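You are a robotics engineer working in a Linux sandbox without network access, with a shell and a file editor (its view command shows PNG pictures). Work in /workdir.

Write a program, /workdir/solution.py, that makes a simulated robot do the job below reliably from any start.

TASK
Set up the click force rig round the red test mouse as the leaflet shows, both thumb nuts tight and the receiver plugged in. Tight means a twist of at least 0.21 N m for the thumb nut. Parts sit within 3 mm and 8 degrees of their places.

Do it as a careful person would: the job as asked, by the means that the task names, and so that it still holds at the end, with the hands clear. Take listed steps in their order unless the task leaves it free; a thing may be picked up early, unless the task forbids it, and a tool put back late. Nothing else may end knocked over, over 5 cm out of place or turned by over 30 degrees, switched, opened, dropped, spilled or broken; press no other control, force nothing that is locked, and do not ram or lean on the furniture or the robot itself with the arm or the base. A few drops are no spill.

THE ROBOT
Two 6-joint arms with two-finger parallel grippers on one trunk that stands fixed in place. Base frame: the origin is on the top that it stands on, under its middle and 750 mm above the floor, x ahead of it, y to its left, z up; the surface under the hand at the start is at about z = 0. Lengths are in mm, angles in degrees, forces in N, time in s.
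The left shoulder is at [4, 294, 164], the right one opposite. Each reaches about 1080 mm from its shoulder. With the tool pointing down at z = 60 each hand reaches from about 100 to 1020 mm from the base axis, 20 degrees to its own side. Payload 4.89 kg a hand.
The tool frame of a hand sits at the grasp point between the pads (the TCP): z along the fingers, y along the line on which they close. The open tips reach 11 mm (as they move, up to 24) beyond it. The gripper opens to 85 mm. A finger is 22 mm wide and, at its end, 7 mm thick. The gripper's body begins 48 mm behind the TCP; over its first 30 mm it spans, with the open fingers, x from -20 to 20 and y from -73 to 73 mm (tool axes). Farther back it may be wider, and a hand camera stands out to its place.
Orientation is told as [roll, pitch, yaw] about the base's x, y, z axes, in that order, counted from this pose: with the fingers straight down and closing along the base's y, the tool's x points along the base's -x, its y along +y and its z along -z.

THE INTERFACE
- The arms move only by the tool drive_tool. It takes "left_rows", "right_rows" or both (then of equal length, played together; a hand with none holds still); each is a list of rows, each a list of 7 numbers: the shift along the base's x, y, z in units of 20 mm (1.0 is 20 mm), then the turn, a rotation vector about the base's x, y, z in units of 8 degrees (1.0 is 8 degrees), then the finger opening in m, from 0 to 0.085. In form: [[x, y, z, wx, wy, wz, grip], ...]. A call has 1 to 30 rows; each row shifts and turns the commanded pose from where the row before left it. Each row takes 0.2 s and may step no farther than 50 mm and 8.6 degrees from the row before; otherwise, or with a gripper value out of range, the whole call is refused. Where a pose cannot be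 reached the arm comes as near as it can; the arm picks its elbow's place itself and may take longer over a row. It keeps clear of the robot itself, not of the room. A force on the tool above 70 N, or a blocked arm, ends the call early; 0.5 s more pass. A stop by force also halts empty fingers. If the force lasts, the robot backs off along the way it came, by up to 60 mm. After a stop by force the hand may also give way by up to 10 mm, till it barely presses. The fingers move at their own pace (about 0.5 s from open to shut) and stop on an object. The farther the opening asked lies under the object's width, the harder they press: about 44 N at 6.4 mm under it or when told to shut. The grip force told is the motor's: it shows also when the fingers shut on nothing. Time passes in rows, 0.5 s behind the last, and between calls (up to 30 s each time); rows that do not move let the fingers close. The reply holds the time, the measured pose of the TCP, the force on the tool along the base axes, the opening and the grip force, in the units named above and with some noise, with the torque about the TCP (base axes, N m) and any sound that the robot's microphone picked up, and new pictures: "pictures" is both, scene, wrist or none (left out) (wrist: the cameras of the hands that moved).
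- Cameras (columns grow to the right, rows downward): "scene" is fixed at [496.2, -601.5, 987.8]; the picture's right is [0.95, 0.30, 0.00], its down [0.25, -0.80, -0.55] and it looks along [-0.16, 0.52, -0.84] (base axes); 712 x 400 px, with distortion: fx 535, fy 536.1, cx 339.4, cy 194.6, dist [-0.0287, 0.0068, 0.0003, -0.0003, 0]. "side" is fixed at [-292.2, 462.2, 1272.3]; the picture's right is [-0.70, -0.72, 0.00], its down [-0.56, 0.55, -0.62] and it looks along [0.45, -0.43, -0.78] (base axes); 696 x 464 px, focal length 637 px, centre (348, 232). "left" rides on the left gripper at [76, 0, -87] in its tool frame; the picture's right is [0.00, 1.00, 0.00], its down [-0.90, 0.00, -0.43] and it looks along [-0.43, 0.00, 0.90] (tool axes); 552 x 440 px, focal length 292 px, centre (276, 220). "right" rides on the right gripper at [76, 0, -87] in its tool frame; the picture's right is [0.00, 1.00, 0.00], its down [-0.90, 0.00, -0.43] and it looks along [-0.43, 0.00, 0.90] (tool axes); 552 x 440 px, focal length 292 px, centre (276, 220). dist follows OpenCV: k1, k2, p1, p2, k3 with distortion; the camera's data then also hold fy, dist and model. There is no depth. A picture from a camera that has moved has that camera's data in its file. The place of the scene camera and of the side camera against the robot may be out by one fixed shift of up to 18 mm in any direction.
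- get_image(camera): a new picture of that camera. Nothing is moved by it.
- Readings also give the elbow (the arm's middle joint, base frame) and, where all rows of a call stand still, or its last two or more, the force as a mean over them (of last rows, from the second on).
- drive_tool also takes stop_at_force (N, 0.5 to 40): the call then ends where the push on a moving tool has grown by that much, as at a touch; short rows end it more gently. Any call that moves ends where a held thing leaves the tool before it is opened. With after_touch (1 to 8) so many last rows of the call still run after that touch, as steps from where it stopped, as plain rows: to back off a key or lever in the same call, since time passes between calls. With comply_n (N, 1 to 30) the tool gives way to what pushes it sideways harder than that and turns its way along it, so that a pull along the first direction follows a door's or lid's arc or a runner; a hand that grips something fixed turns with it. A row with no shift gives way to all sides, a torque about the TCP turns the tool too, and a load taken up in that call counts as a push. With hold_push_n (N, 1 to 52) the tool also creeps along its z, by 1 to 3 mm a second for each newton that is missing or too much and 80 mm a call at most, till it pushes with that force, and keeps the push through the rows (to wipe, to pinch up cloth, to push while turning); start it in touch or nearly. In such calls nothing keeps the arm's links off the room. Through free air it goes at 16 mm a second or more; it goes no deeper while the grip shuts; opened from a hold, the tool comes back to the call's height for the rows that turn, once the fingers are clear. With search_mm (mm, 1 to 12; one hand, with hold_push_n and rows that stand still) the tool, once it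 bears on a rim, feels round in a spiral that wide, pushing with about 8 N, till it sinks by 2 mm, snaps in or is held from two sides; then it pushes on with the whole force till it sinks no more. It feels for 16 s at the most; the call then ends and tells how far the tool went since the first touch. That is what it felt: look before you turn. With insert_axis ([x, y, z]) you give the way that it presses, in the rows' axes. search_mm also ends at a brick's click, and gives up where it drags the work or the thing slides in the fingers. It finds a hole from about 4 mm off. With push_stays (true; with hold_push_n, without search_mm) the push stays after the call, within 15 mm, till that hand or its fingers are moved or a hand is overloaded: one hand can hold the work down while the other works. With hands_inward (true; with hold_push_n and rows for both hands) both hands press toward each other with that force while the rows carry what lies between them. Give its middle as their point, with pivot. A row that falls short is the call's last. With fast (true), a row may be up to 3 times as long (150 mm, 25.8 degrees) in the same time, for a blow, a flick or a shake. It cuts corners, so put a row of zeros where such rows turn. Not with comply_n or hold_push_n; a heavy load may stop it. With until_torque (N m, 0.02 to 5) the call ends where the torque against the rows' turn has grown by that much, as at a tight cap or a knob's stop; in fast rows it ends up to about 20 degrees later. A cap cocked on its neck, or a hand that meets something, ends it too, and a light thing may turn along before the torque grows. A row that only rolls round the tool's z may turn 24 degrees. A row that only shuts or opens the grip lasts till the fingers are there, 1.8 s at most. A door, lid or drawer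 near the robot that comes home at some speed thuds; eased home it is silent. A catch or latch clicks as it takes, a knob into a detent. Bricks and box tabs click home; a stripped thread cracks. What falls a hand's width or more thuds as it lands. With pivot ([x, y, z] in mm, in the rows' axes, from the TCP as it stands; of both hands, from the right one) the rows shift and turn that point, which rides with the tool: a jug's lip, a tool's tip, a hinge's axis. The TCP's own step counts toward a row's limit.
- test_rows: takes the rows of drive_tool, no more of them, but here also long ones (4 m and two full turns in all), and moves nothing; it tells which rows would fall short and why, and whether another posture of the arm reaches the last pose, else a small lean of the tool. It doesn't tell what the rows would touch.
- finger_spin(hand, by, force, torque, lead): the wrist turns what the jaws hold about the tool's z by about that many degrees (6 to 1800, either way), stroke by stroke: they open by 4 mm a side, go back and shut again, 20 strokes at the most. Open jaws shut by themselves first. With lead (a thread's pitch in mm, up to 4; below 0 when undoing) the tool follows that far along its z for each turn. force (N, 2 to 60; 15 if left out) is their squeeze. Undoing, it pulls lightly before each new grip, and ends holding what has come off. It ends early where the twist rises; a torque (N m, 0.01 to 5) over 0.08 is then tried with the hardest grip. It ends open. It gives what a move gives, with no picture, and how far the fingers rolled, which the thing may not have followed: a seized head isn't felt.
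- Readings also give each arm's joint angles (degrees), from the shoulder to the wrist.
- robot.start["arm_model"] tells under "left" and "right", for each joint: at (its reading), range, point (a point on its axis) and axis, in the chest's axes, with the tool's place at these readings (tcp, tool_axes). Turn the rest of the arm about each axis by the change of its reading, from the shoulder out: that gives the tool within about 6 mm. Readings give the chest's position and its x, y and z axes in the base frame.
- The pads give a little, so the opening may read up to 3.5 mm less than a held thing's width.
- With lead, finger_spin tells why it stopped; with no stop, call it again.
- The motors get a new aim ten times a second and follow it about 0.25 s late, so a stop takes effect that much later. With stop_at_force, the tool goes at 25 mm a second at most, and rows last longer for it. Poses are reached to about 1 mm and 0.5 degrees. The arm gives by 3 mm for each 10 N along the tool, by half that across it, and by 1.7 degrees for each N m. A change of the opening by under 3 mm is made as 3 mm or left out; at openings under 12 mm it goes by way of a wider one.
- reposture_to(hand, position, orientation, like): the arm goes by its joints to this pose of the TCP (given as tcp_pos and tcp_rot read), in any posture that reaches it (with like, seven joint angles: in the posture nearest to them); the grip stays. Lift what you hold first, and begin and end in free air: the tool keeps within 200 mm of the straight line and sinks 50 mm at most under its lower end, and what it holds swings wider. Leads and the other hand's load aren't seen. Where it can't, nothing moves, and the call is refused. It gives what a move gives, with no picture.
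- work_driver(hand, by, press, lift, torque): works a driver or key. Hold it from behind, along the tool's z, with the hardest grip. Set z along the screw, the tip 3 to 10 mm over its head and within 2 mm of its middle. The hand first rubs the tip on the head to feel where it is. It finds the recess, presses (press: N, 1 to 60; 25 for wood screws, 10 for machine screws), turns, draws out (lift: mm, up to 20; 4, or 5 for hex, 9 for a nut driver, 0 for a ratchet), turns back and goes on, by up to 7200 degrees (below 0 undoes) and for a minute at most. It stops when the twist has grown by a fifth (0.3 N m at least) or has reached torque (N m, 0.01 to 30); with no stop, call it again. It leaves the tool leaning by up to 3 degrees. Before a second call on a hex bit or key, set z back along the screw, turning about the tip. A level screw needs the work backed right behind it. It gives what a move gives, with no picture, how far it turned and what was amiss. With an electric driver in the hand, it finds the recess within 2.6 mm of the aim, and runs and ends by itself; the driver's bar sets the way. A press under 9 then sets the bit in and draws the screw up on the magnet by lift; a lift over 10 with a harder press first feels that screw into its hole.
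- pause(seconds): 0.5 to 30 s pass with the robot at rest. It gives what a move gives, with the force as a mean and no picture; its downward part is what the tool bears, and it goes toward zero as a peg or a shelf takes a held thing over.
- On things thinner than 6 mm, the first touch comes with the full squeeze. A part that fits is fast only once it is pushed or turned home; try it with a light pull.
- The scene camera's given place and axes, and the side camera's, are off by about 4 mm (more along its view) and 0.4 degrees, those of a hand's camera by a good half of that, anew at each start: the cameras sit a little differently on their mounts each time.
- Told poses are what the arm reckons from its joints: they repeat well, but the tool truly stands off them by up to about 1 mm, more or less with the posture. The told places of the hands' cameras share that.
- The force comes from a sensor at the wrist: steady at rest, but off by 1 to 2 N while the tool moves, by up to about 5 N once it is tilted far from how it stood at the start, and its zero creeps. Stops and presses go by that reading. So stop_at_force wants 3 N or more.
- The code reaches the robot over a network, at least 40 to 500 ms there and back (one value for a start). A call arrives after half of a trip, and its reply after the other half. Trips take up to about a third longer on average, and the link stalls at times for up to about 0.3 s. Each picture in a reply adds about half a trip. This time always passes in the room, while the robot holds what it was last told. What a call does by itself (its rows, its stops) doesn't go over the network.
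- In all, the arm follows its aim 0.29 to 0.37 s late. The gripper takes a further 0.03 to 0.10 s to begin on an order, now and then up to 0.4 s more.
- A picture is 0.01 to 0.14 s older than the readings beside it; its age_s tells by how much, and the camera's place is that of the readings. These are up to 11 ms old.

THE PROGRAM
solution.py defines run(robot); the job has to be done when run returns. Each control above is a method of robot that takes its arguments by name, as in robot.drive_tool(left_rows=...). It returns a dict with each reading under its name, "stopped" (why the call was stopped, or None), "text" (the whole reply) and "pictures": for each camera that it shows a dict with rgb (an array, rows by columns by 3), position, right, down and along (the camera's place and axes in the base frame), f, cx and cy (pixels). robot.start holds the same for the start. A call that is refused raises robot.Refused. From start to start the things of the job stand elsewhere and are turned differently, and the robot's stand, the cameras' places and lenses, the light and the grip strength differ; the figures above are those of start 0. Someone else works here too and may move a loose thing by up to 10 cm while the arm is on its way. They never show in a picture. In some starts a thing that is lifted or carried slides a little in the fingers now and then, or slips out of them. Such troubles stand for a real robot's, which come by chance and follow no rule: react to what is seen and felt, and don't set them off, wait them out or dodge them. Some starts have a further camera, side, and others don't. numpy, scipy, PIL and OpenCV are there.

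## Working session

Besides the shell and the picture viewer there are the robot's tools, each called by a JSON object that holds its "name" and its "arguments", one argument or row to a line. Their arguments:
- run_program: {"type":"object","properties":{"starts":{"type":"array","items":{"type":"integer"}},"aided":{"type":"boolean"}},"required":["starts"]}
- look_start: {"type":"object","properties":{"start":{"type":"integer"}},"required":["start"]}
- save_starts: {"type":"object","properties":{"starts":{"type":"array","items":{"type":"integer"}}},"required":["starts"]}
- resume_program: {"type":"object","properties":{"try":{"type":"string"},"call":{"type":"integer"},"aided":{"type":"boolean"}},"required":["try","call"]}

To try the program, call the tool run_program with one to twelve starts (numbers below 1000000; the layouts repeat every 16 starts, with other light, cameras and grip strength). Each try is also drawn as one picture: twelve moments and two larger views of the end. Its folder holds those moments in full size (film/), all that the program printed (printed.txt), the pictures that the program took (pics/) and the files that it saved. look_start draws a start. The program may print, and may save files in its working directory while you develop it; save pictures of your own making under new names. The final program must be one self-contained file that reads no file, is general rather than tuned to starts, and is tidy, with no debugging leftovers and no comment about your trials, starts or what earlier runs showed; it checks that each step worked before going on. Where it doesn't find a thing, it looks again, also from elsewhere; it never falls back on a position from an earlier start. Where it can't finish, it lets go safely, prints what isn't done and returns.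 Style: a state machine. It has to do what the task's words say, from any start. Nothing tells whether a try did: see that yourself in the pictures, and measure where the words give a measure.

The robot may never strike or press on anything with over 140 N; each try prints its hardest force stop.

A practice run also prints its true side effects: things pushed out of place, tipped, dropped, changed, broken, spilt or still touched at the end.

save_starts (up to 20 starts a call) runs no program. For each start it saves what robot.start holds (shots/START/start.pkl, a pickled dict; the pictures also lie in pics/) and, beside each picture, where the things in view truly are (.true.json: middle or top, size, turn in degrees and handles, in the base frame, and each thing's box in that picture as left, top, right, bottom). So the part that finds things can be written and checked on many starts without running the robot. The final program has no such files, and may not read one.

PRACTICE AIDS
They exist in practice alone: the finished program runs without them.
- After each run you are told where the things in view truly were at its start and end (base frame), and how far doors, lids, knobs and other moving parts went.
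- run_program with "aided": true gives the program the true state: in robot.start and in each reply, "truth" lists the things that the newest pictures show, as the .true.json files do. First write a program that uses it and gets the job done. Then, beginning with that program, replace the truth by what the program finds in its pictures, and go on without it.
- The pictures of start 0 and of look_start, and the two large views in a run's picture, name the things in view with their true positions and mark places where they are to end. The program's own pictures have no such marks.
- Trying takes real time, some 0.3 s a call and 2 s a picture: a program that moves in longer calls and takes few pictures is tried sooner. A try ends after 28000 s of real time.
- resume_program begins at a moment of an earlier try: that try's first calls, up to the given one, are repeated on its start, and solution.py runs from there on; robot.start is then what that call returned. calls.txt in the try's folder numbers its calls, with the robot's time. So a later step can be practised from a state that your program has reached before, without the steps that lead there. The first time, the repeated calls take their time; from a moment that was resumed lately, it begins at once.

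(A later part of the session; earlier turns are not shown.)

```bash
cd /workdir && wc -l src/*.py && cat src/10_geometry.py src/20_body.py src/30_shapes.py
```

```text
   93 src/10_geometry.py
   98 src/20_body.py
  197 src/30_shapes.py
  247 src/40_vision.py
   84 src/45_finding.py
  186 src/47_scene.py
  220 src/50_hand.py
  200 src/60_planning.py
   62 src/70_job.py
 1387 total
"""Sets up the click force rig round the red test mouse, in the order of its leaflet.

Lengths are in mm, angles in degrees, forces in N. A pose is a 4 x 4 matrix in the base frame.
"""
import functools
import itertools
from dataclasses import dataclass, field

import cv2
import numpy as np
from scipy.optimize import least_squares
from scipy.sparse.csgraph import dijkstra
from scipy.spatial import ConvexHull, cKDTree
from scipy.spatial.transform import Rotation

# ---------------------------------------------------------------------------- geometry

X, Y, Z = np.eye(3)


class Trouble(Exception):
    """A step did not work out as planned."""


def shift(*vector):
    pose = np.eye(4)
    pose[:3, 3] = np.ravel(vector)
    return pose


def turn(axis, degrees=1.0):
    """The rotation about the axis by its length times the degrees."""
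    pose = np.eye(4)
    pose[:3, :3] = cv2.Rodrigues(np.radians(degrees) * np.asarray(axis, float))[0]
    return pose


def apply(pose, points):
    return np.asarray(points, float) @ pose[:3, :3].T + pose[:3, 3]


def inverse(pose):
    return np.linalg.inv(pose)


def unit(vectors):
    return vectors / (np.linalg.norm(vectors, axis=-1, keepdims=True) + 1e-12)


def heading(vector):
    return float(np.degrees(np.arctan2(vector[1], vector[0])))


def wrapped(degrees, period=360.0):
    return (degrees + period / 2) % period - period / 2


def rotation_between(start, end):
    """The rotation vector, in degrees and base axes, that turns one pose into the other."""
    return Rotation.from_matrix(end[:3, :3] @ start[:3, :3].T).as_rotvec(degrees=True)


def distance(first, second):
    return float(np.linalg.norm(first[:3, 3] - second[:3, 3]))


def raised(pose, height):
    return shift(0, 0, height) @ pose


def upright(point, yaw=0.0):
    return shift(point) @ turn(Z, yaw)


def tool_pose(point, yaw=0.0, lean=0.0):
    """The tool pointing down; a positive lean raises its camera's side."""
    return upright(point, yaw) @ turn(Y, 180.0 + lean)


def box_corners(low, high):
    return np.array(list(itertools.product(*zip(low, high))), float)


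def circle(radius, z=0.0, centre=(0.0, 0.0), count=32):
    angles = np.arange(count) * 2 * np.pi / count
    return np.c_[centre[0] + radius * np.cos(angles), centre[1] + radius * np.sin(angles), np.full(count, z)]


def rectangle(half_x, half_y, z, centre=(0.0, 0.0)):
    return np.array([[centre[0] + a * half_x, centre[1] + b * half_y, z]
                     for a, b in ((1, 1), (-1, 1), (-1, -1), (1, -1))], float)


# ---------------------------------------------------------------------------- the robot's body

CAMERA_MOUNT = shift(75.7, 0, -87.3) @ turn(Y, -25.55) @ turn(Z, 90)
WIDE_OPEN = 85.0


def tip_reach(gap):
    """How far the finger tips, which swing on links, reach beyond the TCP."""
    return float(np.sqrt(57.15 ** 2 - (gap / 2 - 5.6) ** 2)) - 32.75


def hand_boxes(gap):
    """The hand as boxes in the tool frame; the first two are the pads."""
    tip, half = tip_reach(gap), gap / 2
    finger = [(11, half, half + 7.5, tip - 38, tip),
              (8, half, half + 14, tip - 38, tip - 8),
              (13.5, half, half + 22, tip - 56, tip - 38),
              (13.5, half, max(half + 31, 44), -58, tip - 45),
              (20, min(half, 22), half + 16, -60, tip - 58),
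              (14, 0, max(half + 31, 66), -98, -56)]
    boxes = []
    for half_x, inner, outer, back, front in finger:
        boxes += [[(-half_x, inner, back), (half_x, outer, front)], [(-half_x, -outer, back), (half_x, -inner, front)]]
    boxes += [[(-32, -42, -85), (32, 42, -56)], [(-40, -42, -150), (40, 42, -80)],
              [(-64, -17, -118), (-30, 17, -64)], [(30, -17, -128), (104, 17, -80)]]
    return np.array(boxes, float)


def beads(start, end, radius, count):
    """Balls (x, y, z, radius) in a row, for a batch of poses."""
    share = np.linspace(0, 1, count)[:, None]
    centres = start[..., None, :] * (1 - share) + end[..., None, :] * share
    return np.concatenate([centres, np.full(centres.shape[:-1] + (1,), float(radius))], axis=-1)


def ball_gap(first, second):
    """The least gap between two sets of balls, for each pose of the batch."""
    a, b = first[..., :3], np.swapaxes(second[..., :3], -1, -2)
    apart = np.sqrt(np.abs((a * a).sum(-1, keepdims=True) + (b * b).sum(-2, keepdims=True) - 2 * a @ b))
    return (apart - first[..., :, None, 3] - second[..., None, :, 3]).min(axis=(-1, -2))


MAST_POLE = beads(np.array([-15.0, 0.0, 110.0]), np.array([-140.0, 0.0, 760.0]), 24, 22)


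class Linkage:
    """An arm's kinematics in its working posture, elbow up and wrist ahead."""
    UPPER, FORE, SIDESTEP, WRIST, TOOL = 425.0, 392.0, 134.0, 100.0, 242.0

    def __init__(self, model, chest):
        self.foot = np.add(chest, model["point"][0])
        self.sense = float(np.sign(model["axis"][0][2]))
        self.limits = np.delete(np.array(model["range"]), 2, axis=0)

    def easy_yaw(self, point):
        """The yaw of a tool pointing down at this point that leaves the last joint in the middle of its range."""
        flat = (point - self.foot)[:2]
        return heading(flat) - self.sense * np.degrees(np.arcsin(min(self.SIDESTEP / np.linalg.norm(flat), 1.0)))

    def solve(self, poses, gap):
        """Joint angles and the balls that fill each limb, for a batch of tool poses."""
        tcp, across, closing, along = (poses[:, :3, k] for k in (3, 0, 1, 2))
        knuckle = tcp - self.TOOL * along
        flat = knuckle - self.foot
        radius = np.maximum(np.hypot(flat[:, 0], flat[:, 1]), self.SIDESTEP)
        swing = np.arctan2(flat[:, 1], flat[:, 0]) - self.sense * np.arcsin(self.SIDESTEP / radius)
        ahead = np.c_[np.cos(swing), np.sin(swing), 0 * swing]
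        aside = self.sense * np.cross(Z, ahead)
        wrist_axis = self.sense * unit(np.cross(along, aside))
        wrist = knuckle - self.WRIST * wrist_axis
        out, up = ((wrist - self.foot) * ahead).sum(1), wrist[:, 2] - self.foot[2]
        cosine = (out ** 2 + up ** 2 - self.UPPER ** 2 - self.FORE ** 2) / (2 * self.UPPER * self.FORE)
        bend = np.arccos(np.clip(cosine, -1, 1))
        lift = np.arctan2(out, up) - np.arctan2(self.FORE * np.sin(bend), self.UPPER + self.FORE * np.cos(bend))
        nod = lift + bend + np.arctan2(wrist_axis[:, 2], (wrist_axis * ahead).sum(1))
        cant = np.arccos(np.clip((along * aside).sum(1), -1, 1))
        roll = self.sense * np.arctan2((wrist_axis * closing).sum(1), -(wrist_axis * across).sum(1))
        joints = np.degrees(np.c_[self.sense * swing, lift, bend, nod, cant, roll])

        foot = self.foot + 0 * tcp
        elbow = foot + self.UPPER * (np.sin(lift)[:, None] * ahead + np.cos(lift)[:, None] * Z)
        spread = (gap / 2 + 8) * closing
        limbs = {
            "shoulder": [beads(foot - 130 * Z, foot + 20 * Z, 62, 5), beads(foot + 40 * aside, foot + 158 * aside, 60, 4)],
            "upper": [beads(foot + 138 * aside, elbow + 138 * aside, 50, 11),
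                      beads(elbow + 27 * aside, elbow + 147 * aside, 56, 3)],
            "fore": [beads(elbow + 7 * aside, wrist - 127 * aside, 40, 11)],
            "wrist": [beads(wrist - 147 * aside, wrist, 40, 5), beads(wrist - 10 * wrist_axis, knuckle, 40, 4),
                      beads(knuckle - 20 * along, knuckle + 80 * along, 40, 4)],
            "hand": [beads(tcp - 140 * along, tcp - 90 * along, 42, 3),
                     beads(tcp - 105 * along + 84 * across, tcp - 90 * along - 46 * across, 26, 2),
                     beads(tcp - 72 * along - 46 * closing, tcp - 72 * along + 46 * closing, 26, 2),
                     beads(tcp - 32 * along + spread + 8 * closing, tcp + 10 * along + spread, 15, 3),
                     beads(tcp - 32 * along - spread - 8 * closing, tcp + 10 * along - spread, 15, 3)],
        }
        return joints, {name: np.concatenate(rows, axis=1) for name, rows in limbs.items()}


# ---------------------------------------------------------------------------- shapes of the things

# For each paint, the direction in RGB in which it stands out from what lies round it.
CONTRAST = {
    "white": (0.33, 0.33, 0.33), "steel": (0.33, 0.33, 0.33), "black": (-0.33, -0.33, -0.33),
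    "slate": (-0.9, -0.3, 0.4), "hole": (-0.33, -0.33, -0.33), "red": (0.6, -0.4, -0.2),
    "orange": (0.5, 0.0, -0.5), "brass": (0.4, 0.2, -0.6), "blue": (-0.6, 0.0, 0.5), "wheel": (-0.6, 0.4, 0.2),
}


class Piece:
    """A convex solid in one paint; one with no paint only hides and obstructs."""

    def __init__(self, paint, points):
        hull = ConvexHull(points)
        self.paint, self.points = paint, np.asarray(points, float)[hull.vertices]
        self.planes = np.unique(hull.equations.round(4), axis=0)
        self.centre = (self.points.min(0) + self.points.max(0)) / 2
        self.radius = np.linalg.norm(self.points - self.centre, axis=1).max()

    def entry(self, eye, points):
        """Where each ray from the eye enters the solid: 1 at its point, infinite for a miss."""
        rays, entry = points - eye, np.full(len(points), np.inf)
        to_centre = self.centre - eye
        near = to_centre @ to_centre - (unit(rays) @ to_centre) ** 2 < self.radius ** 2
        if near.any():
            slope = rays[near] @ self.planes[:, :3].T
            share = -(self.planes[:, :3] @ eye + self.planes[:, 3]) / np.where(slope == 0, 1e-9, slope)
            enter, leave = np.where(slope < 0, share, 0).max(1), np.where(slope >= 0, share, np.inf).min(1)
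            entry[near] = np.where(enter < leave, enter, np.inf)
        return entry

    def skin(self):
        """Points that cover the surface."""
        low, high = self.points.min(0), self.points.max(0)
        pitch = np.clip(self.radius / 12, 1.5, 6.0)
        ticks = [np.linspace(a, b, int((b - a) / pitch) + 2) for a, b in zip(low, high)]
        grid = np.stack(np.meshgrid(*ticks), axis=-1).reshape(-1, 3)
        heights = grid @ self.planes[:, :3].T + self.planes[:, 3]
        height, face = heights.max(1), heights.argmax(1)
        shell = (height < 0.01) & (height > -0.9 * pitch)
        return np.vstack([self.points[::3], (grid - height[:, None] * self.planes[face, :3])[shell]])


class Shape:
    """Convex pieces, and flat marks on them: each a paint, an outline and the way that it faces."""

    def __init__(self, pieces, marks=()):
        self.pieces, self.marks = pieces, marks
        self.points = np.vstack([piece.points for piece in pieces])
        self.skin = np.vstack([piece.skin() for piece in pieces])
        self.centre = (self.points.min(0) + self.points.max(0)) / 2
        self.radius = np.linalg.norm(self.points - self.centre, axis=1).max()
        self.height = self.points[:, 2].max()
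        self.boxes = np.array([[piece.points.min(0), piece.points.max(0)] for piece in pieces])


def lathed(paint, profile, centre=(0.0, 0.0)):
    return Piece(paint, np.vstack([circle(radius, z, centre) for z, radius in profile]))


def block(paint, half_x, half_y, bottom, top, centre=(0.0, 0.0)):
    return Piece(paint, np.vstack([rectangle(half_x, half_y, z, centre) for z in (bottom, top)]))


def hole(radius, z, centre=(0.0, 0.0)):
    return "hole", circle(radius, z, centre), Z


def bore(radius, top, centre=(0.0, 0.0)):
    return [hole(radius, top, centre), ("hole", circle(radius, 0.0, centre), -Z)]


def mouse_layers(layers):
    """Rounded outlines, each given by its height, rear, front and half width."""
    along, across = circle(1.0, count=48)[:, :2].T
    along, across = np.sign(along) * np.abs(along) ** 0.68, np.sign(across) * np.abs(across) ** 0.68
    across *= 1 - 0.024 * along
    return np.vstack([np.c_[(front + rear + along * (front - rear)) / 2, across * half, np.full(48, z)]
                      for z, rear, front, half in layers])


# The rig's frame lies on the table under the middle of the plate, x toward the posts.
PLATE_TOP, POST_TOP, SOCKET_TOP = 14.0, 79.0, 32.0
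PIN_HOLES = [(41.45, 26.42), (41.45, -26.42), (-47.8, 27.87), (-47.8, -27.87)]
POSTS = [(25.0, 78.0), (25.0, -78.0)]
GUIDES = [(25.0, 14.5), (25.0, -14.5)]
SOCKET = (-38.0, -78.0)
LETTERING = [rectangle(7, 45, PLATE_TOP, (-71, 25)), rectangle(7, 14, SOCKET_TOP, (-54, -78))]
BENCH_DEPTH = 205.0  # how far the bench is free behind the leaflet's lower edge
HOLDER_FLOOR = 9.0
RACK_TOP = 20.0
RACK_HOLES = [(x, y) for x in (24.0, -22.0) for y in (60.0, 20.0, -20.0, -60.0)]

SHAPES = {
    "plate": Shape([block("slate", 80, 110, 0, PLATE_TOP), block("black", 18, 23, PLATE_TOP, SOCKET_TOP, (-43, -78))]
                   + [lathed(None, [(PLATE_TOP, 4), (66, 4)], at) for at in POSTS]
                   + [lathed("steel", [(66, 4), (76, 4), (POST_TOP, 3)], at) for at in POSTS]
                   + [lathed("white", [(PLATE_TOP, 4), (PLATE_TOP + 0.4, 4)], at) for at in rectangle(70, 100, 0)],
                   [hole(4.2, PLATE_TOP, at) for at in PIN_HOLES]
                   + [("hole", rectangle(2.5, 6.25, SOCKET_TOP, SOCKET), Z)]),
    "rack": Shape([block("black", 45, 85, 0, RACK_TOP)],
                  [hole(radius, RACK_TOP, at) for at, radius in zip(RACK_HOLES, (6.25, 6.25, 3.2, 3.2) + (4.3,) * 4)]),
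    "holder": Shape([block("black", 20, 25, 0, 20)]),
    "leaflet": Shape([Piece("white", apply(shift(0, 0, 4) @ turn(Y, -60.3), box_corners((0, -210, -3), (302, 210, 0)))),
                      Piece(None, np.vstack([rectangle(85, 100, 0, (95, 0)), rectangle(1, 100, 200, (125, 0))]))]),
    "mast": Shape([lathed(None, [(0, 47), (85, 47)]), block(None, 84, 30, 85, 109, (-4, 0))]),
    "pin": Shape([lathed("steel", [(0, 2.8), (1.2, 3.9), (9, 3.9)]), lathed("white", [(9, 6), (23, 6), (28.5, 3.4)])]),
    "spacer": Shape([lathed("black", [(0, 10), (40, 10)])], bore(4.4, 40)),
    "nut": Shape([lathed("orange", [(0, 14.8), (15, 14.8)])], bore(3.9, 15)),
    "bush": Shape([lathed("white", [(0, 5.9), (10, 5.9)]), lathed("white", [(10, 9.5), (20, 9.5)])], bore(3.3, 20)),
    "weight": Shape([lathed("brass", [(0, 11), (18, 11)])], bore(3.3, 18)),
    "plunger": Shape([lathed("black", [(0, 1), (1.5, 2.1), (5.5, 3)]), lathed("steel", [(5.5, 2.7), (40.2, 2.7)]),
                      lathed("steel", [(40.2, 8.9), (44.3, 8.9)]), lathed("steel", [(44.3, 2.6), (66, 2.6), (69, 1.4)])]),
    "bridge": Shape([block("blue", 95, 16, 0, 12)],
                    [rim for x, radius in ((78, 4.6), (-78, 4.6), (14.5, 6.2), (-14.5, 6.2))
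                     for rim in bore(radius, 12, (x, 0))]),
    "receiver": Shape([block("steel", 2.25, 6, 0, 11), block("red", 3.75, 7.75, 11, 33.5)]),
    "mouse": Shape([Piece(None, mouse_layers([(0, -48, 48, 26), (6, -49, 49, 27)])),
                    Piece("red", mouse_layers([(6, -50, 50, 27.7), (12, -50.3, 50.3, 28), (18, -49.5, 48.8, 28.3),
                                               (24, -44.3, 38, 25.3), (29, -34.3, 18.6, 17), (32, -20, 0, 6)]))],
                   [("wheel", apply(shift(27.5, 0, 27.3) @ turn(Y, 14), rectangle(11.5, 4.5, 0)), Z)]),
}


@dataclass(eq=False)
class Hold:
    """A place where the pads can take a part, in the part's frame."""
    width: float
    band: tuple  # the stretch of the part's axis that should lie between the pads
    flat: float = 0.0  # half the length of the faces that the pads meet; 0 where the part is round
    closing: tuple = (0, 1, 0)
    floors: tuple = ()  # each a direction, and how far along it from the part's end the pads have to stay
    penalty: float = 0.0

    @property
    def face(self):
        return np.array([(x, 0, z) for x in sorted({-self.flat, 0, self.flat}) for z in np.linspace(*self.band, 12)])


@dataclass
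class Part:
    """What there is to know about a kind of part, apart from its shape."""
    count: int
    paint: str
    tilts: tuple  # at which it can rest on a level surface
    holds: list  # the first is the one to seat it with
    sunk: float  # the height on it that the pads have to stay above when it is seated
    symmetry: float = 0.0  # the turn about its axis that leaves it the same; 0 for any
    reversible: bool = False  # the same upside down


def by_the_ends(length):
    return Hold(length, (length / 2,) * 2, flat=1.5, closing=(0, 0, 1), penalty=3.0)


PARTS = {
    "mouse": Part(1, "red", (0,), [Hold(56, (10, 20), flat=10)], 4, symmetry=360),
    "bridge": Part(1, "blue", (0,), [Hold(32, (2, 12), flat=10)], 1, symmetry=180, reversible=True),
    "receiver": Part(1, "red", (0, 90), [Hold(15.5, (17, 33), flat=3.5), by_the_ends(33.5)], 12, symmetry=180),
    "nut": Part(2, "orange", (0, 90), [Hold(29.5, (4, 15))], 2, reversible=True),
    "weight": Part(2, "brass", (0, 90), [Hold(22, (4, 18)), by_the_ends(18)], 0, reversible=True),
    "spacer": Part(2, "black", (0, 90), [Hold(20, (23, 40)), by_the_ends(40)], 0, reversible=True),
    "pin": Part(4, "white", (0, 90), [Hold(12, (11, 23)), by_the_ends(28.5)], 10),
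    "bush": Part(2, "white", (0, 180, 90, 70), [Hold(19, (10, 20)), by_the_ends(20)], 10),
    "plunger": Part(2, "white", (80.7,), [Hold(6, (46, 66), floors=((Z, 46.0),)),
                                          Hold(6, (18, 38), floors=((-Z, 30.5),), penalty=1.0), by_the_ends(69)], 44.3),
}


@dataclass(eq=False)
class Thing:
    kind: str
    pose: np.ndarray
    score: float = 1.0
    sharpness: float = 0.0
    failures: int = 0

    @property
    def shape(self):
        return SHAPES[self.kind]

    @property
    def centre(self):
        return apply(self.pose, self.shape.centre)

    @property
    def tilt(self):
        return float(np.degrees(np.arccos(np.clip(self.pose[2, 2], -1, 1))))


def resting_pose(kind, tilt, yaw, spot):
    """The pose of a part that rests with its middle over the spot."""
    shape, pose = SHAPES[kind], turn(Z, yaw) @ turn(Y, tilt)
    return shift(np.subtract(spot, (*apply(pose, shape.centre)[:2], apply(pose, shape.points)[:, 2].min()))) @ pose
```

```bash
cd /workdir && cat src/40_vision.py src/45_finding.py
```

```text
# ---------------------------------------------------------------------------- fitting shapes to pictures

@dataclass
class Camera:
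    """What has been learnt about a hand's camera: how it sits off its told place, and its colour cast."""
    mount_error: np.ndarray = field(default_factory=lambda: np.zeros(6))
    offsets: list = field(default_factory=list)
    tints: list = field(default_factory=list)


class View:
    """A picture of a hand's camera, with the part of it that the robot leaves clear."""

    def __init__(self, picture, camera, tcp, gap, robot_balls=()):
        self.focal, self.middle = float(picture["f"]), np.array([picture["cx"], picture["cy"]]) - 0.5
        image = cv2.GaussianBlur(picture["rgb"].astype(np.float32), (0, 0), 0.6) + 6
        if len(camera.tints) < 5:
            camera.tints.append(np.median((image / image.mean(axis=2, keepdims=True))[:260:4, ::4], axis=(0, 1)))
        self.image = image / np.median(camera.tints, axis=0)
        told = shift(picture["position"])
        told[:3, :3] = Rotation.from_matrix(np.array([picture[key] for key in ("right", "down", "along")]).T).as_matrix()
        camera.offsets.append((told @ inverse(CAMERA_MOUNT))[:3, 3] - tcp)
        self.tool = shift(-np.median(camera.offsets, axis=0)) @ told @ inverse(CAMERA_MOUNT)
        self.gap, self.robot_balls = gap, robot_balls
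        self.place(camera.mount_error)
        self.mask_robot()

    def place(self, mount_error):
        """Sets the camera's pose, in the frame of the arm's own readings."""
        self.pose = self.tool @ CAMERA_MOUNT @ shift(mount_error[:3]) @ turn(mount_error[3:])
        self.eye = self.pose[:3, 3]

    def mask_robot(self):
        clear = np.ones(self.image.shape[:2], np.uint8)
        for low, high in hand_boxes(self.gap)[:-2]:
            self.fill(clear, apply(self.tool, box_corners(np.maximum(low, (-99, -99, -100)), high)), 0)
        for *centre, radius in self.robot_balls:
            if self.depth(centre) > radius + 20:
                across = np.linalg.svd([centre - self.eye])[2][1:]
                self.fill(clear, centre + circle(1.15 * radius, count=12)[:, :2] @ across, 0)
        self.clear = cv2.erode(clear, np.ones((3, 3), np.uint8), borderValue=0)

    def depth(self, points):
        return (np.asarray(points) - self.eye) @ self.pose[:3, 2]

    def scale(self, point):
        """Pixels for each mm at the point."""
        return self.focal / max(self.depth(point), 20.0)

    def project(self, points):
        local = (np.asarray(points) - self.eye) @ self.pose[:3, :3]
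        return local[..., :2] / np.maximum(local[..., 2:], 5.0) * self.focal + self.middle

    def on_level(self, pixels, z):
        """Where the pixels' rays meet a level plane."""
        flat = (np.asarray(pixels, float) - self.middle) / self.focal
        rays = flat @ self.pose[:3, :2].T + self.pose[:3, 2]
        return self.eye + rays * (z - self.eye[2]) / np.minimum(rays[..., 2:], -1e-3)

    def shows(self, pixels):
        rows, columns = self.clear.shape
        at = np.clip(np.round(pixels), 0, (columns - 1, rows - 1)).astype(int)
        return self.clear[at[..., 1], at[..., 0]] > 0

    def overlooks(self, point, radius=0.0):
        """Whether the place lies in the picture, near and steeply enough under the camera to be made out."""
        ray, reach = np.subtract(point, self.eye), self.middle + radius * self.scale(point)
        return np.linalg.norm(ray) < min(520, -1.6 * ray[2]) and (np.abs(self.project(point) - self.middle) < reach).all()

    def covers(self, things, pixel):
        return hidden(self.eye, self.on_level([pixel], -50.0), things)[0]

    def fill(self, canvas, points, value):
        hull = cv2.convexHull(np.round(self.project(points)).astype(np.int32))
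        cv2.fillConvexPoly(canvas, hull, value)

    def cover(self, solids, margin=0):
        """The pixels that these convex solids, each given by its points, take up."""
        canvas = np.zeros_like(self.clear)
        for points in solids:
            self.fill(canvas, points, 1)
        return (cv2.dilate(canvas, np.ones((2 * margin + 1,) * 2, np.uint8)) if margin else canvas).view(bool)

    def silhouette(self, things, margin=0):
        return self.cover([apply(thing.pose, piece.points) for thing in things for piece in thing.shape.pieces], margin)

    def painted_share(self, thing):
        """How much of a part's visible silhouette shows its paint."""
        shown = self.paints[PARTS[thing.kind].paint][self.silhouette([thing]) & self.clear.view(bool)]
        return np.count_nonzero(shown) / (len(shown) + 1)

    def sample(self, pixels):
        return cv2.remap(self.image, pixels.astype(np.float32), None, cv2.INTER_CUBIC, borderMode=cv2.BORDER_REPLICATE)

    def paints(self):
        """For each paint, how strongly (0 to 3) each pixel shows it."""
        hue, saturation, _ = cv2.split(cv2.cvtColor(self.image.astype(np.float32) / 255, cv2.COLOR_RGB2HSV))
        light = np.log(self.image.mean(axis=2))
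        window = np.ones((int(36 * self.focal / (self.eye[2] - 20)) | 1,) * 2, np.uint8)
        grey, vivid = saturation < 0.3, np.digitize(saturation, (0.38,))
        maps = {"white": grey * np.digitize(cv2.morphologyEx(light, cv2.MORPH_TOPHAT, window), (0.22, 0.45, 0.8)),
                "black": grey * np.digitize(cv2.morphologyEx(light, cv2.MORPH_BLACKHAT, window), (0.3, 0.6, 1.0))}
        for paint, middle, spread in (("red", -3, 13), ("orange", 20, 10), ("brass", 45, 15), ("blue", 218, 20)):
            maps[paint] = (np.abs(wrapped(hue - middle)) < spread) * (saturation > 0.48 if paint == "blue" else vivid)
        return {paint: (strength * self.clear).astype(np.uint8) for paint, strength in maps.items()}


def in_line(eye, thing, other, margin):
    """Whether the other thing may hide some of the thing from the eye."""
    sight, offset = thing.centre - eye, other.centre - eye
    share = np.clip(offset @ sight / (sight @ sight), 0, 1)
    return np.linalg.norm(offset - share * sight) < other.shape.radius + thing.shape.radius + margin


def hidden(eye, points, things):
    covered = np.zeros(len(points), bool)
    directions = unit(points - eye)
    for thing in things:
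        to_centre = thing.centre - eye
        if (to_centre @ to_centre - (directions @ to_centre) ** 2 < thing.shape.radius ** 2).any():
            back = inverse(thing.pose)
            for piece in thing.shape.pieces:
                covered |= piece.entry(apply(back, eye), apply(back, points)) < 0.985
    return covered


def along_loop(points, pixels):
    """Points a few pixels apart on a closed outline, and its outward normals in the picture."""
    sides = np.roll(pixels, -1, axis=0) - pixels
    lengths = np.linalg.norm(sides, axis=1) + 1e-9
    ends = np.cumsum(lengths)
    count = int(np.clip(min(ends[-1] / 2, 70 + ends[-1] / 10), 8, 500))
    marks = (np.arange(count) + 0.5) * ends[-1] / count
    side = np.searchsorted(ends, marks)
    share = (1 - (ends[side] - marks) / lengths[side])[:, None]
    normals = unit(sides[side, ::-1] * (1, -1))
    normals *= np.sign((normals * (pixels[side] - pixels.mean(0))).sum(1, keepdims=True))
    return points[side] * (1 - share) + points[(side + 1) % len(points)] * share, normals


class Outline:
    """The edges that a thing should show in a view, and the edges that the picture has near them."""
    PITCH = 0.5

    def __init__(self, thing, view, others=(), within=None):
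        eye = apply(inverse(thing.pose), view.eye)
        loops = [(None, paint, rim) for paint, rim, facing in thing.shape.marks if unit(eye - rim[0]) @ facing > 0.3]
        for piece in thing.shape.pieces:
            if piece.paint:
                pixels = view.project(apply(thing.pose, piece.points)).astype(np.float32)
                loops.append((piece, piece.paint, piece.points[cv2.convexHull(pixels, returnPoints=False).ravel()]))
        points, normals, paints = [], [], []
        for owner, paint, loop in loops:
            spots, outward = along_loop(loop, view.project(apply(thing.pose, loop)))
            seen = np.ones(len(spots), bool)
            for piece in thing.shape.pieces:
                if piece is not owner:
                    seen &= piece.entry(eye, spots) > (9.0 if piece.paint == paint else 0.995)
            points.append(spots[seen])
            normals.append(outward[seen])
            paints += [paint] * int(seen.sum())
        points = apply(thing.pose, np.vstack(points))
        seen = view.shows(view.project(points))
        seen[seen] = ~hidden(view.eye, points[seen], others)
        if within is not None:
            seen &= np.linalg.norm(points - within[0], axis=1) < within[1]
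        self.view, self.share = view, seen.mean()
        self.points, self.normals, self.paints = points[seen], np.vstack(normals)[seen], np.array(paints)[seen]
        self.pixels = view.project(self.points)

    def scan(self, span):
        """Offsets and strengths (0 to 1) of the picture's edges along each normal."""
        steps = np.arange(-int(span / self.PITCH) - 3, int(span / self.PITCH) + 4) * self.PITCH
        colours = self.view.sample(self.pixels[:, None] + steps[:, None] * self.normals[:, None])
        level = np.einsum("nsc,nc->ns", colours, np.array([CONTRAST[paint] for paint in self.paints]))
        drop = level[:, :-4] - level[:, 4:]
        drop = np.where((self.paints == "steel")[:, None], np.maximum(drop, -0.7 * drop), drop)
        before, peak, after = drop[:, :-2], drop[:, 1:-1], drop[:, 2:]
        is_edge = (peak > before) & (peak >= after) & (peak > 0)
        offsets = steps[3:-3] + is_edge * self.PITCH * (before - after) / np.minimum(2 * (before + after - 2 * peak), -1e-6)
        contrast = peak / (colours[:, 3:-3].mean(axis=2) + 15)
        return offsets, is_edge * contrast ** 2 / (contrast ** 2 + 0.07 ** 2)

    def slopes(self, freedoms, pivot):
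        """Pixels that each edge moves outward for a unit of each freedom."""
        moved = [self.points + free[:3] + np.cross(np.radians(free[3:]), self.points - pivot) for free in freedoms]
        return ((self.view.project(moved) - self.pixels) * self.normals).sum(axis=2).T


def sliding(*directions):
    return [np.r_[direction, 0, 0, 0] for direction in directions]


def turning(thing, *axes):
    """Turns of the size that move the thing's ends by 1 mm."""
    return [np.r_[0, 0, 0, np.degrees(axis / thing.shape.radius)] for axis in axes]


@dataclass
class Fit:
    pose: np.ndarray
    score: float = 0.0
    share: float = 0.0
    edges: int = 0


def best_shift(slopes, strengths, reach, scale):
    """The step on a grid that lays the outline on the most edges, and that grid's pitch in pixels."""
    count = int(min(np.ceil(reach * scale), {1: 30, 2: 14, 3: 7}.get(slopes.shape[1], 2)))
    grid = np.array(list(itertools.product(np.linspace(-reach, reach, 2 * count + 1), repeat=slopes.shape[1])))
    pitch = max(reach * scale / count, 1.0)
    width = 0.8 * pitch / Outline.PITCH
    votes = np.minimum(cv2.GaussianBlur(strengths, (6 * int(width) + 7, 1), width) * width * 2.5, 1.0)
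    columns = np.clip(np.round(grid @ slopes.T / Outline.PITCH).astype(int) + votes.shape[1] // 2, 0, votes.shape[1] - 1)
    tally = votes[np.arange(len(votes)), columns].mean(axis=1) - 0.02 * (grid ** 2).sum(axis=1) / reach ** 2
    return grid[tally.argmax()], pitch


def fit(thing, views, freedoms, reach, others=(), within=None, stiffness=0.3):
    """Moves the thing along the freedoms, by up to the reach, till its outline lies on the pictures' edges."""
    pose, freedoms = thing.pose, np.array(freedoms)
    others = [other for other in others if other is not thing and any(in_line(view.eye, thing, other, reach) for view in views)]
    for search in [reach, reach / 3, 0.0] if reach > 4 else [reach, 0.0]:
        trial = Thing(thing.kind, pose)
        outlines = [Outline(trial, view, others, within) for view in views]
        outlines = [outline for outline in outlines if len(outline.points) >= 6]
        if not outlines:
            return Fit(pose)
        scale = max(outline.view.scale(outline.points.mean(axis=0)) for outline in outlines)
        scans = [outline.scan(1.8 * search * scale + 4) for outline in outlines]
        offsets, strengths = (np.vstack(parts) for parts in zip(*scans))
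        slopes = np.vstack([outline.slopes(freedoms, trial.centre) for outline in outlines])
        step, slack = best_shift(slopes, strengths, search, scale) if search else (np.zeros(len(freedoms)), 1.0)
        for tolerance in np.geomspace(1.2 * slack, 0.55 + 0.12 * scale, 6):
            pull = strengths * np.exp(-0.5 * ((offsets - (slopes @ step)[:, None]) / tolerance) ** 2)
            weights, wanted = pull.max(axis=1), offsets[np.arange(len(pull)), pull.argmax(axis=1)]
            weighted = slopes.T * weights
            step = np.linalg.solve(weighted @ slopes + stiffness * np.eye(len(step)), weighted @ wanted)
        move = step @ freedoms
        pose = shift(trial.centre + move[:3]) @ turn(move[3:]) @ shift(-trial.centre) @ pose
    weights = (strengths * np.exp(-0.5 * ((offsets - (slopes @ step)[:, None]) / (0.45 + 0.27 * scale)) ** 2)).max(axis=1)
    telltale = np.isin(np.concatenate([outline.paints for outline in outlines]), ("hole", "wheel", "black"))
    score = 0.8 * weights.mean() + 0.2 * weights[telltale if telltale.sum() > 3 else slice(None)].mean()
    return Fit(pose, float(score), max(outline.share for outline in outlines), len(weights))


def calibrated_mount(plate, views, others):
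    """How a hand's camera sits off its told place, from views of the plate at several rolls of the wrist."""
    found = []
    for view in views:
        pose = fit(plate, [view], sliding(X, Y, Z), 8, others).pose
        pose = fit(Thing("plate", pose), [view], sliding(X, Y, Z) + turning(plate, X, Y, Z), 0, others).pose
        outline = Outline(Thing("plate", pose), view, others)
        offsets, strengths = outline.scan(2)
        pull = strengths * np.exp(-offsets ** 2)
        edge = outline.pixels + outline.normals * offsets[np.arange(len(pull)), pull.argmax(axis=1), None]
        weights = pull.max(axis=1) * np.where(outline.paints == "hole", 1.0, 0.3)
        found.append((view, apply(inverse(pose), outline.points), edge, outline.normals * weights[:, None]))

    def plate_pose(values):
        return shift(values[6], values[7], 0) @ plate.pose @ turn(values[8:11])

    def misfit(values):
        rows = [values[:3] / 20, values[3:6] / 0.8, values[8:10] / 0.3]
        for view, points, edge, normals in found:
            view.place(values[:6])
            rows.append(((view.project(apply(plate_pose(values), points)) - edge) * normals).sum(axis=1))
        return np.concatenate(rows)

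    values = least_squares(misfit, np.zeros(11), loss="soft_l1", f_scale=0.3).x
    return values[:6], plate_pose(values), float(np.std(misfit(values)))


# ---------------------------------------------------------------------------- finding things

def dark_spots(view, z):
    """Where small dark spots would lie if they were holes at this level."""
    light = np.log(view.image.mean(axis=2))
    depth = cv2.morphologyEx(light, cv2.MORPH_BLACKHAT, np.ones((15, 15), np.uint8))
    _, _, stats, centres = cv2.connectedComponentsWithStats(((depth > 0.55) & (view.clear > 0)).astype(np.uint8))
    spots = view.on_level(centres[1:], z)
    sizes = stats[1:, 2:4].max(axis=1) / np.array([view.scale(spot) for spot in spots])
    return spots[(sizes > 4) & (sizes < 18)]


def find_by_holes(kind, holes, level, views):
    """The thing whose pattern of holes shows best in the views, or None."""
    holes, best = np.c_[holes, np.full(len(holes), level)], None
    for view in views:
        spots, guesses = dark_spots(view, level), []
        for first, second in itertools.permutations(spots, 2):
            for a, b in itertools.combinations(holes, 2):
                if abs(np.linalg.norm(second - first) - np.linalg.norm(b - a)) < 2.5:
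                    pose = upright(first, heading(second - first) - heading(b - a)) @ shift(-a)
                    matches = (np.linalg.norm(apply(pose, holes)[:, None] - spots, axis=2).min(axis=1) < 3.5).sum()
                    if matches >= max(3, len(holes) - 2) and all(np.abs(pose - other).max() > 1.5 for other in guesses):
                        guesses.append(pose)
        for pose in guesses:
            thing = Thing(kind, pose)
            found = fit(thing, [view], sliding(X, Y, Z) + turning(thing, Z), 2)
            score = found.score * min(1.0, found.share / 0.8)
            if best is None or score > best.score:
                best = Thing(kind, upright(found.pose[:3, 3] * (1, 1, 0), heading(found.pose[:3, 0])), score)
    return best if best and best.score > 0.35 else None


def find_leaflet(views):
    """The leaflet, from a bright corner whose long side is its lower edge, or None."""
    guesses = []
    for view in views:
        light = view.image.min(axis=2)
        bright = ((light > 1.25 * np.median(light[view.clear > 0])) & (view.clear > 0)).astype(np.uint8)
        bright = cv2.morphologyEx(bright, cv2.MORPH_CLOSE, np.ones((7, 7), np.uint8))
        for contour in cv2.findContours(bright, cv2.RETR_EXTERNAL, cv2.CHAIN_APPROX_SIMPLE)[0]:
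            corners = view.on_level(cv2.approxPolyDP(contour, 2.5, True)[:, 0], 3.0)
            for start, end in zip(corners, np.roll(corners, -1, axis=0)):
                yaw = wrapped(heading(end - start) + 90)
                if 60 < np.linalg.norm(end - start) < 440 and abs(yaw) < 45:
                    for pose in (upright(start * (1, 1, 0), yaw) @ shift(0, -210, 0),
                                 upright(end * (1, 1, 0), yaw) @ shift(0, 210, 0)):
                        thing = Thing("leaflet", pose)
                        face = view.silhouette([thing]) & (view.clear > 0)
                        inks = sum(view.paints[paint][face].sum() for paint in ("red", "orange", "brass", "blue"))
                        if inks > 60 and bright[face].mean() > 0.4:
                            guesses.append(thing)
    fits = [fit(thing, views, sliding(X, Y) + turning(thing, Z), 6) for thing in guesses]
    best = max(fits, key=lambda found: found.score ** 2 * found.edges, default=None)
    return Thing("leaflet", best.pose, best.score) if best and best.score > 0.25 else None
```

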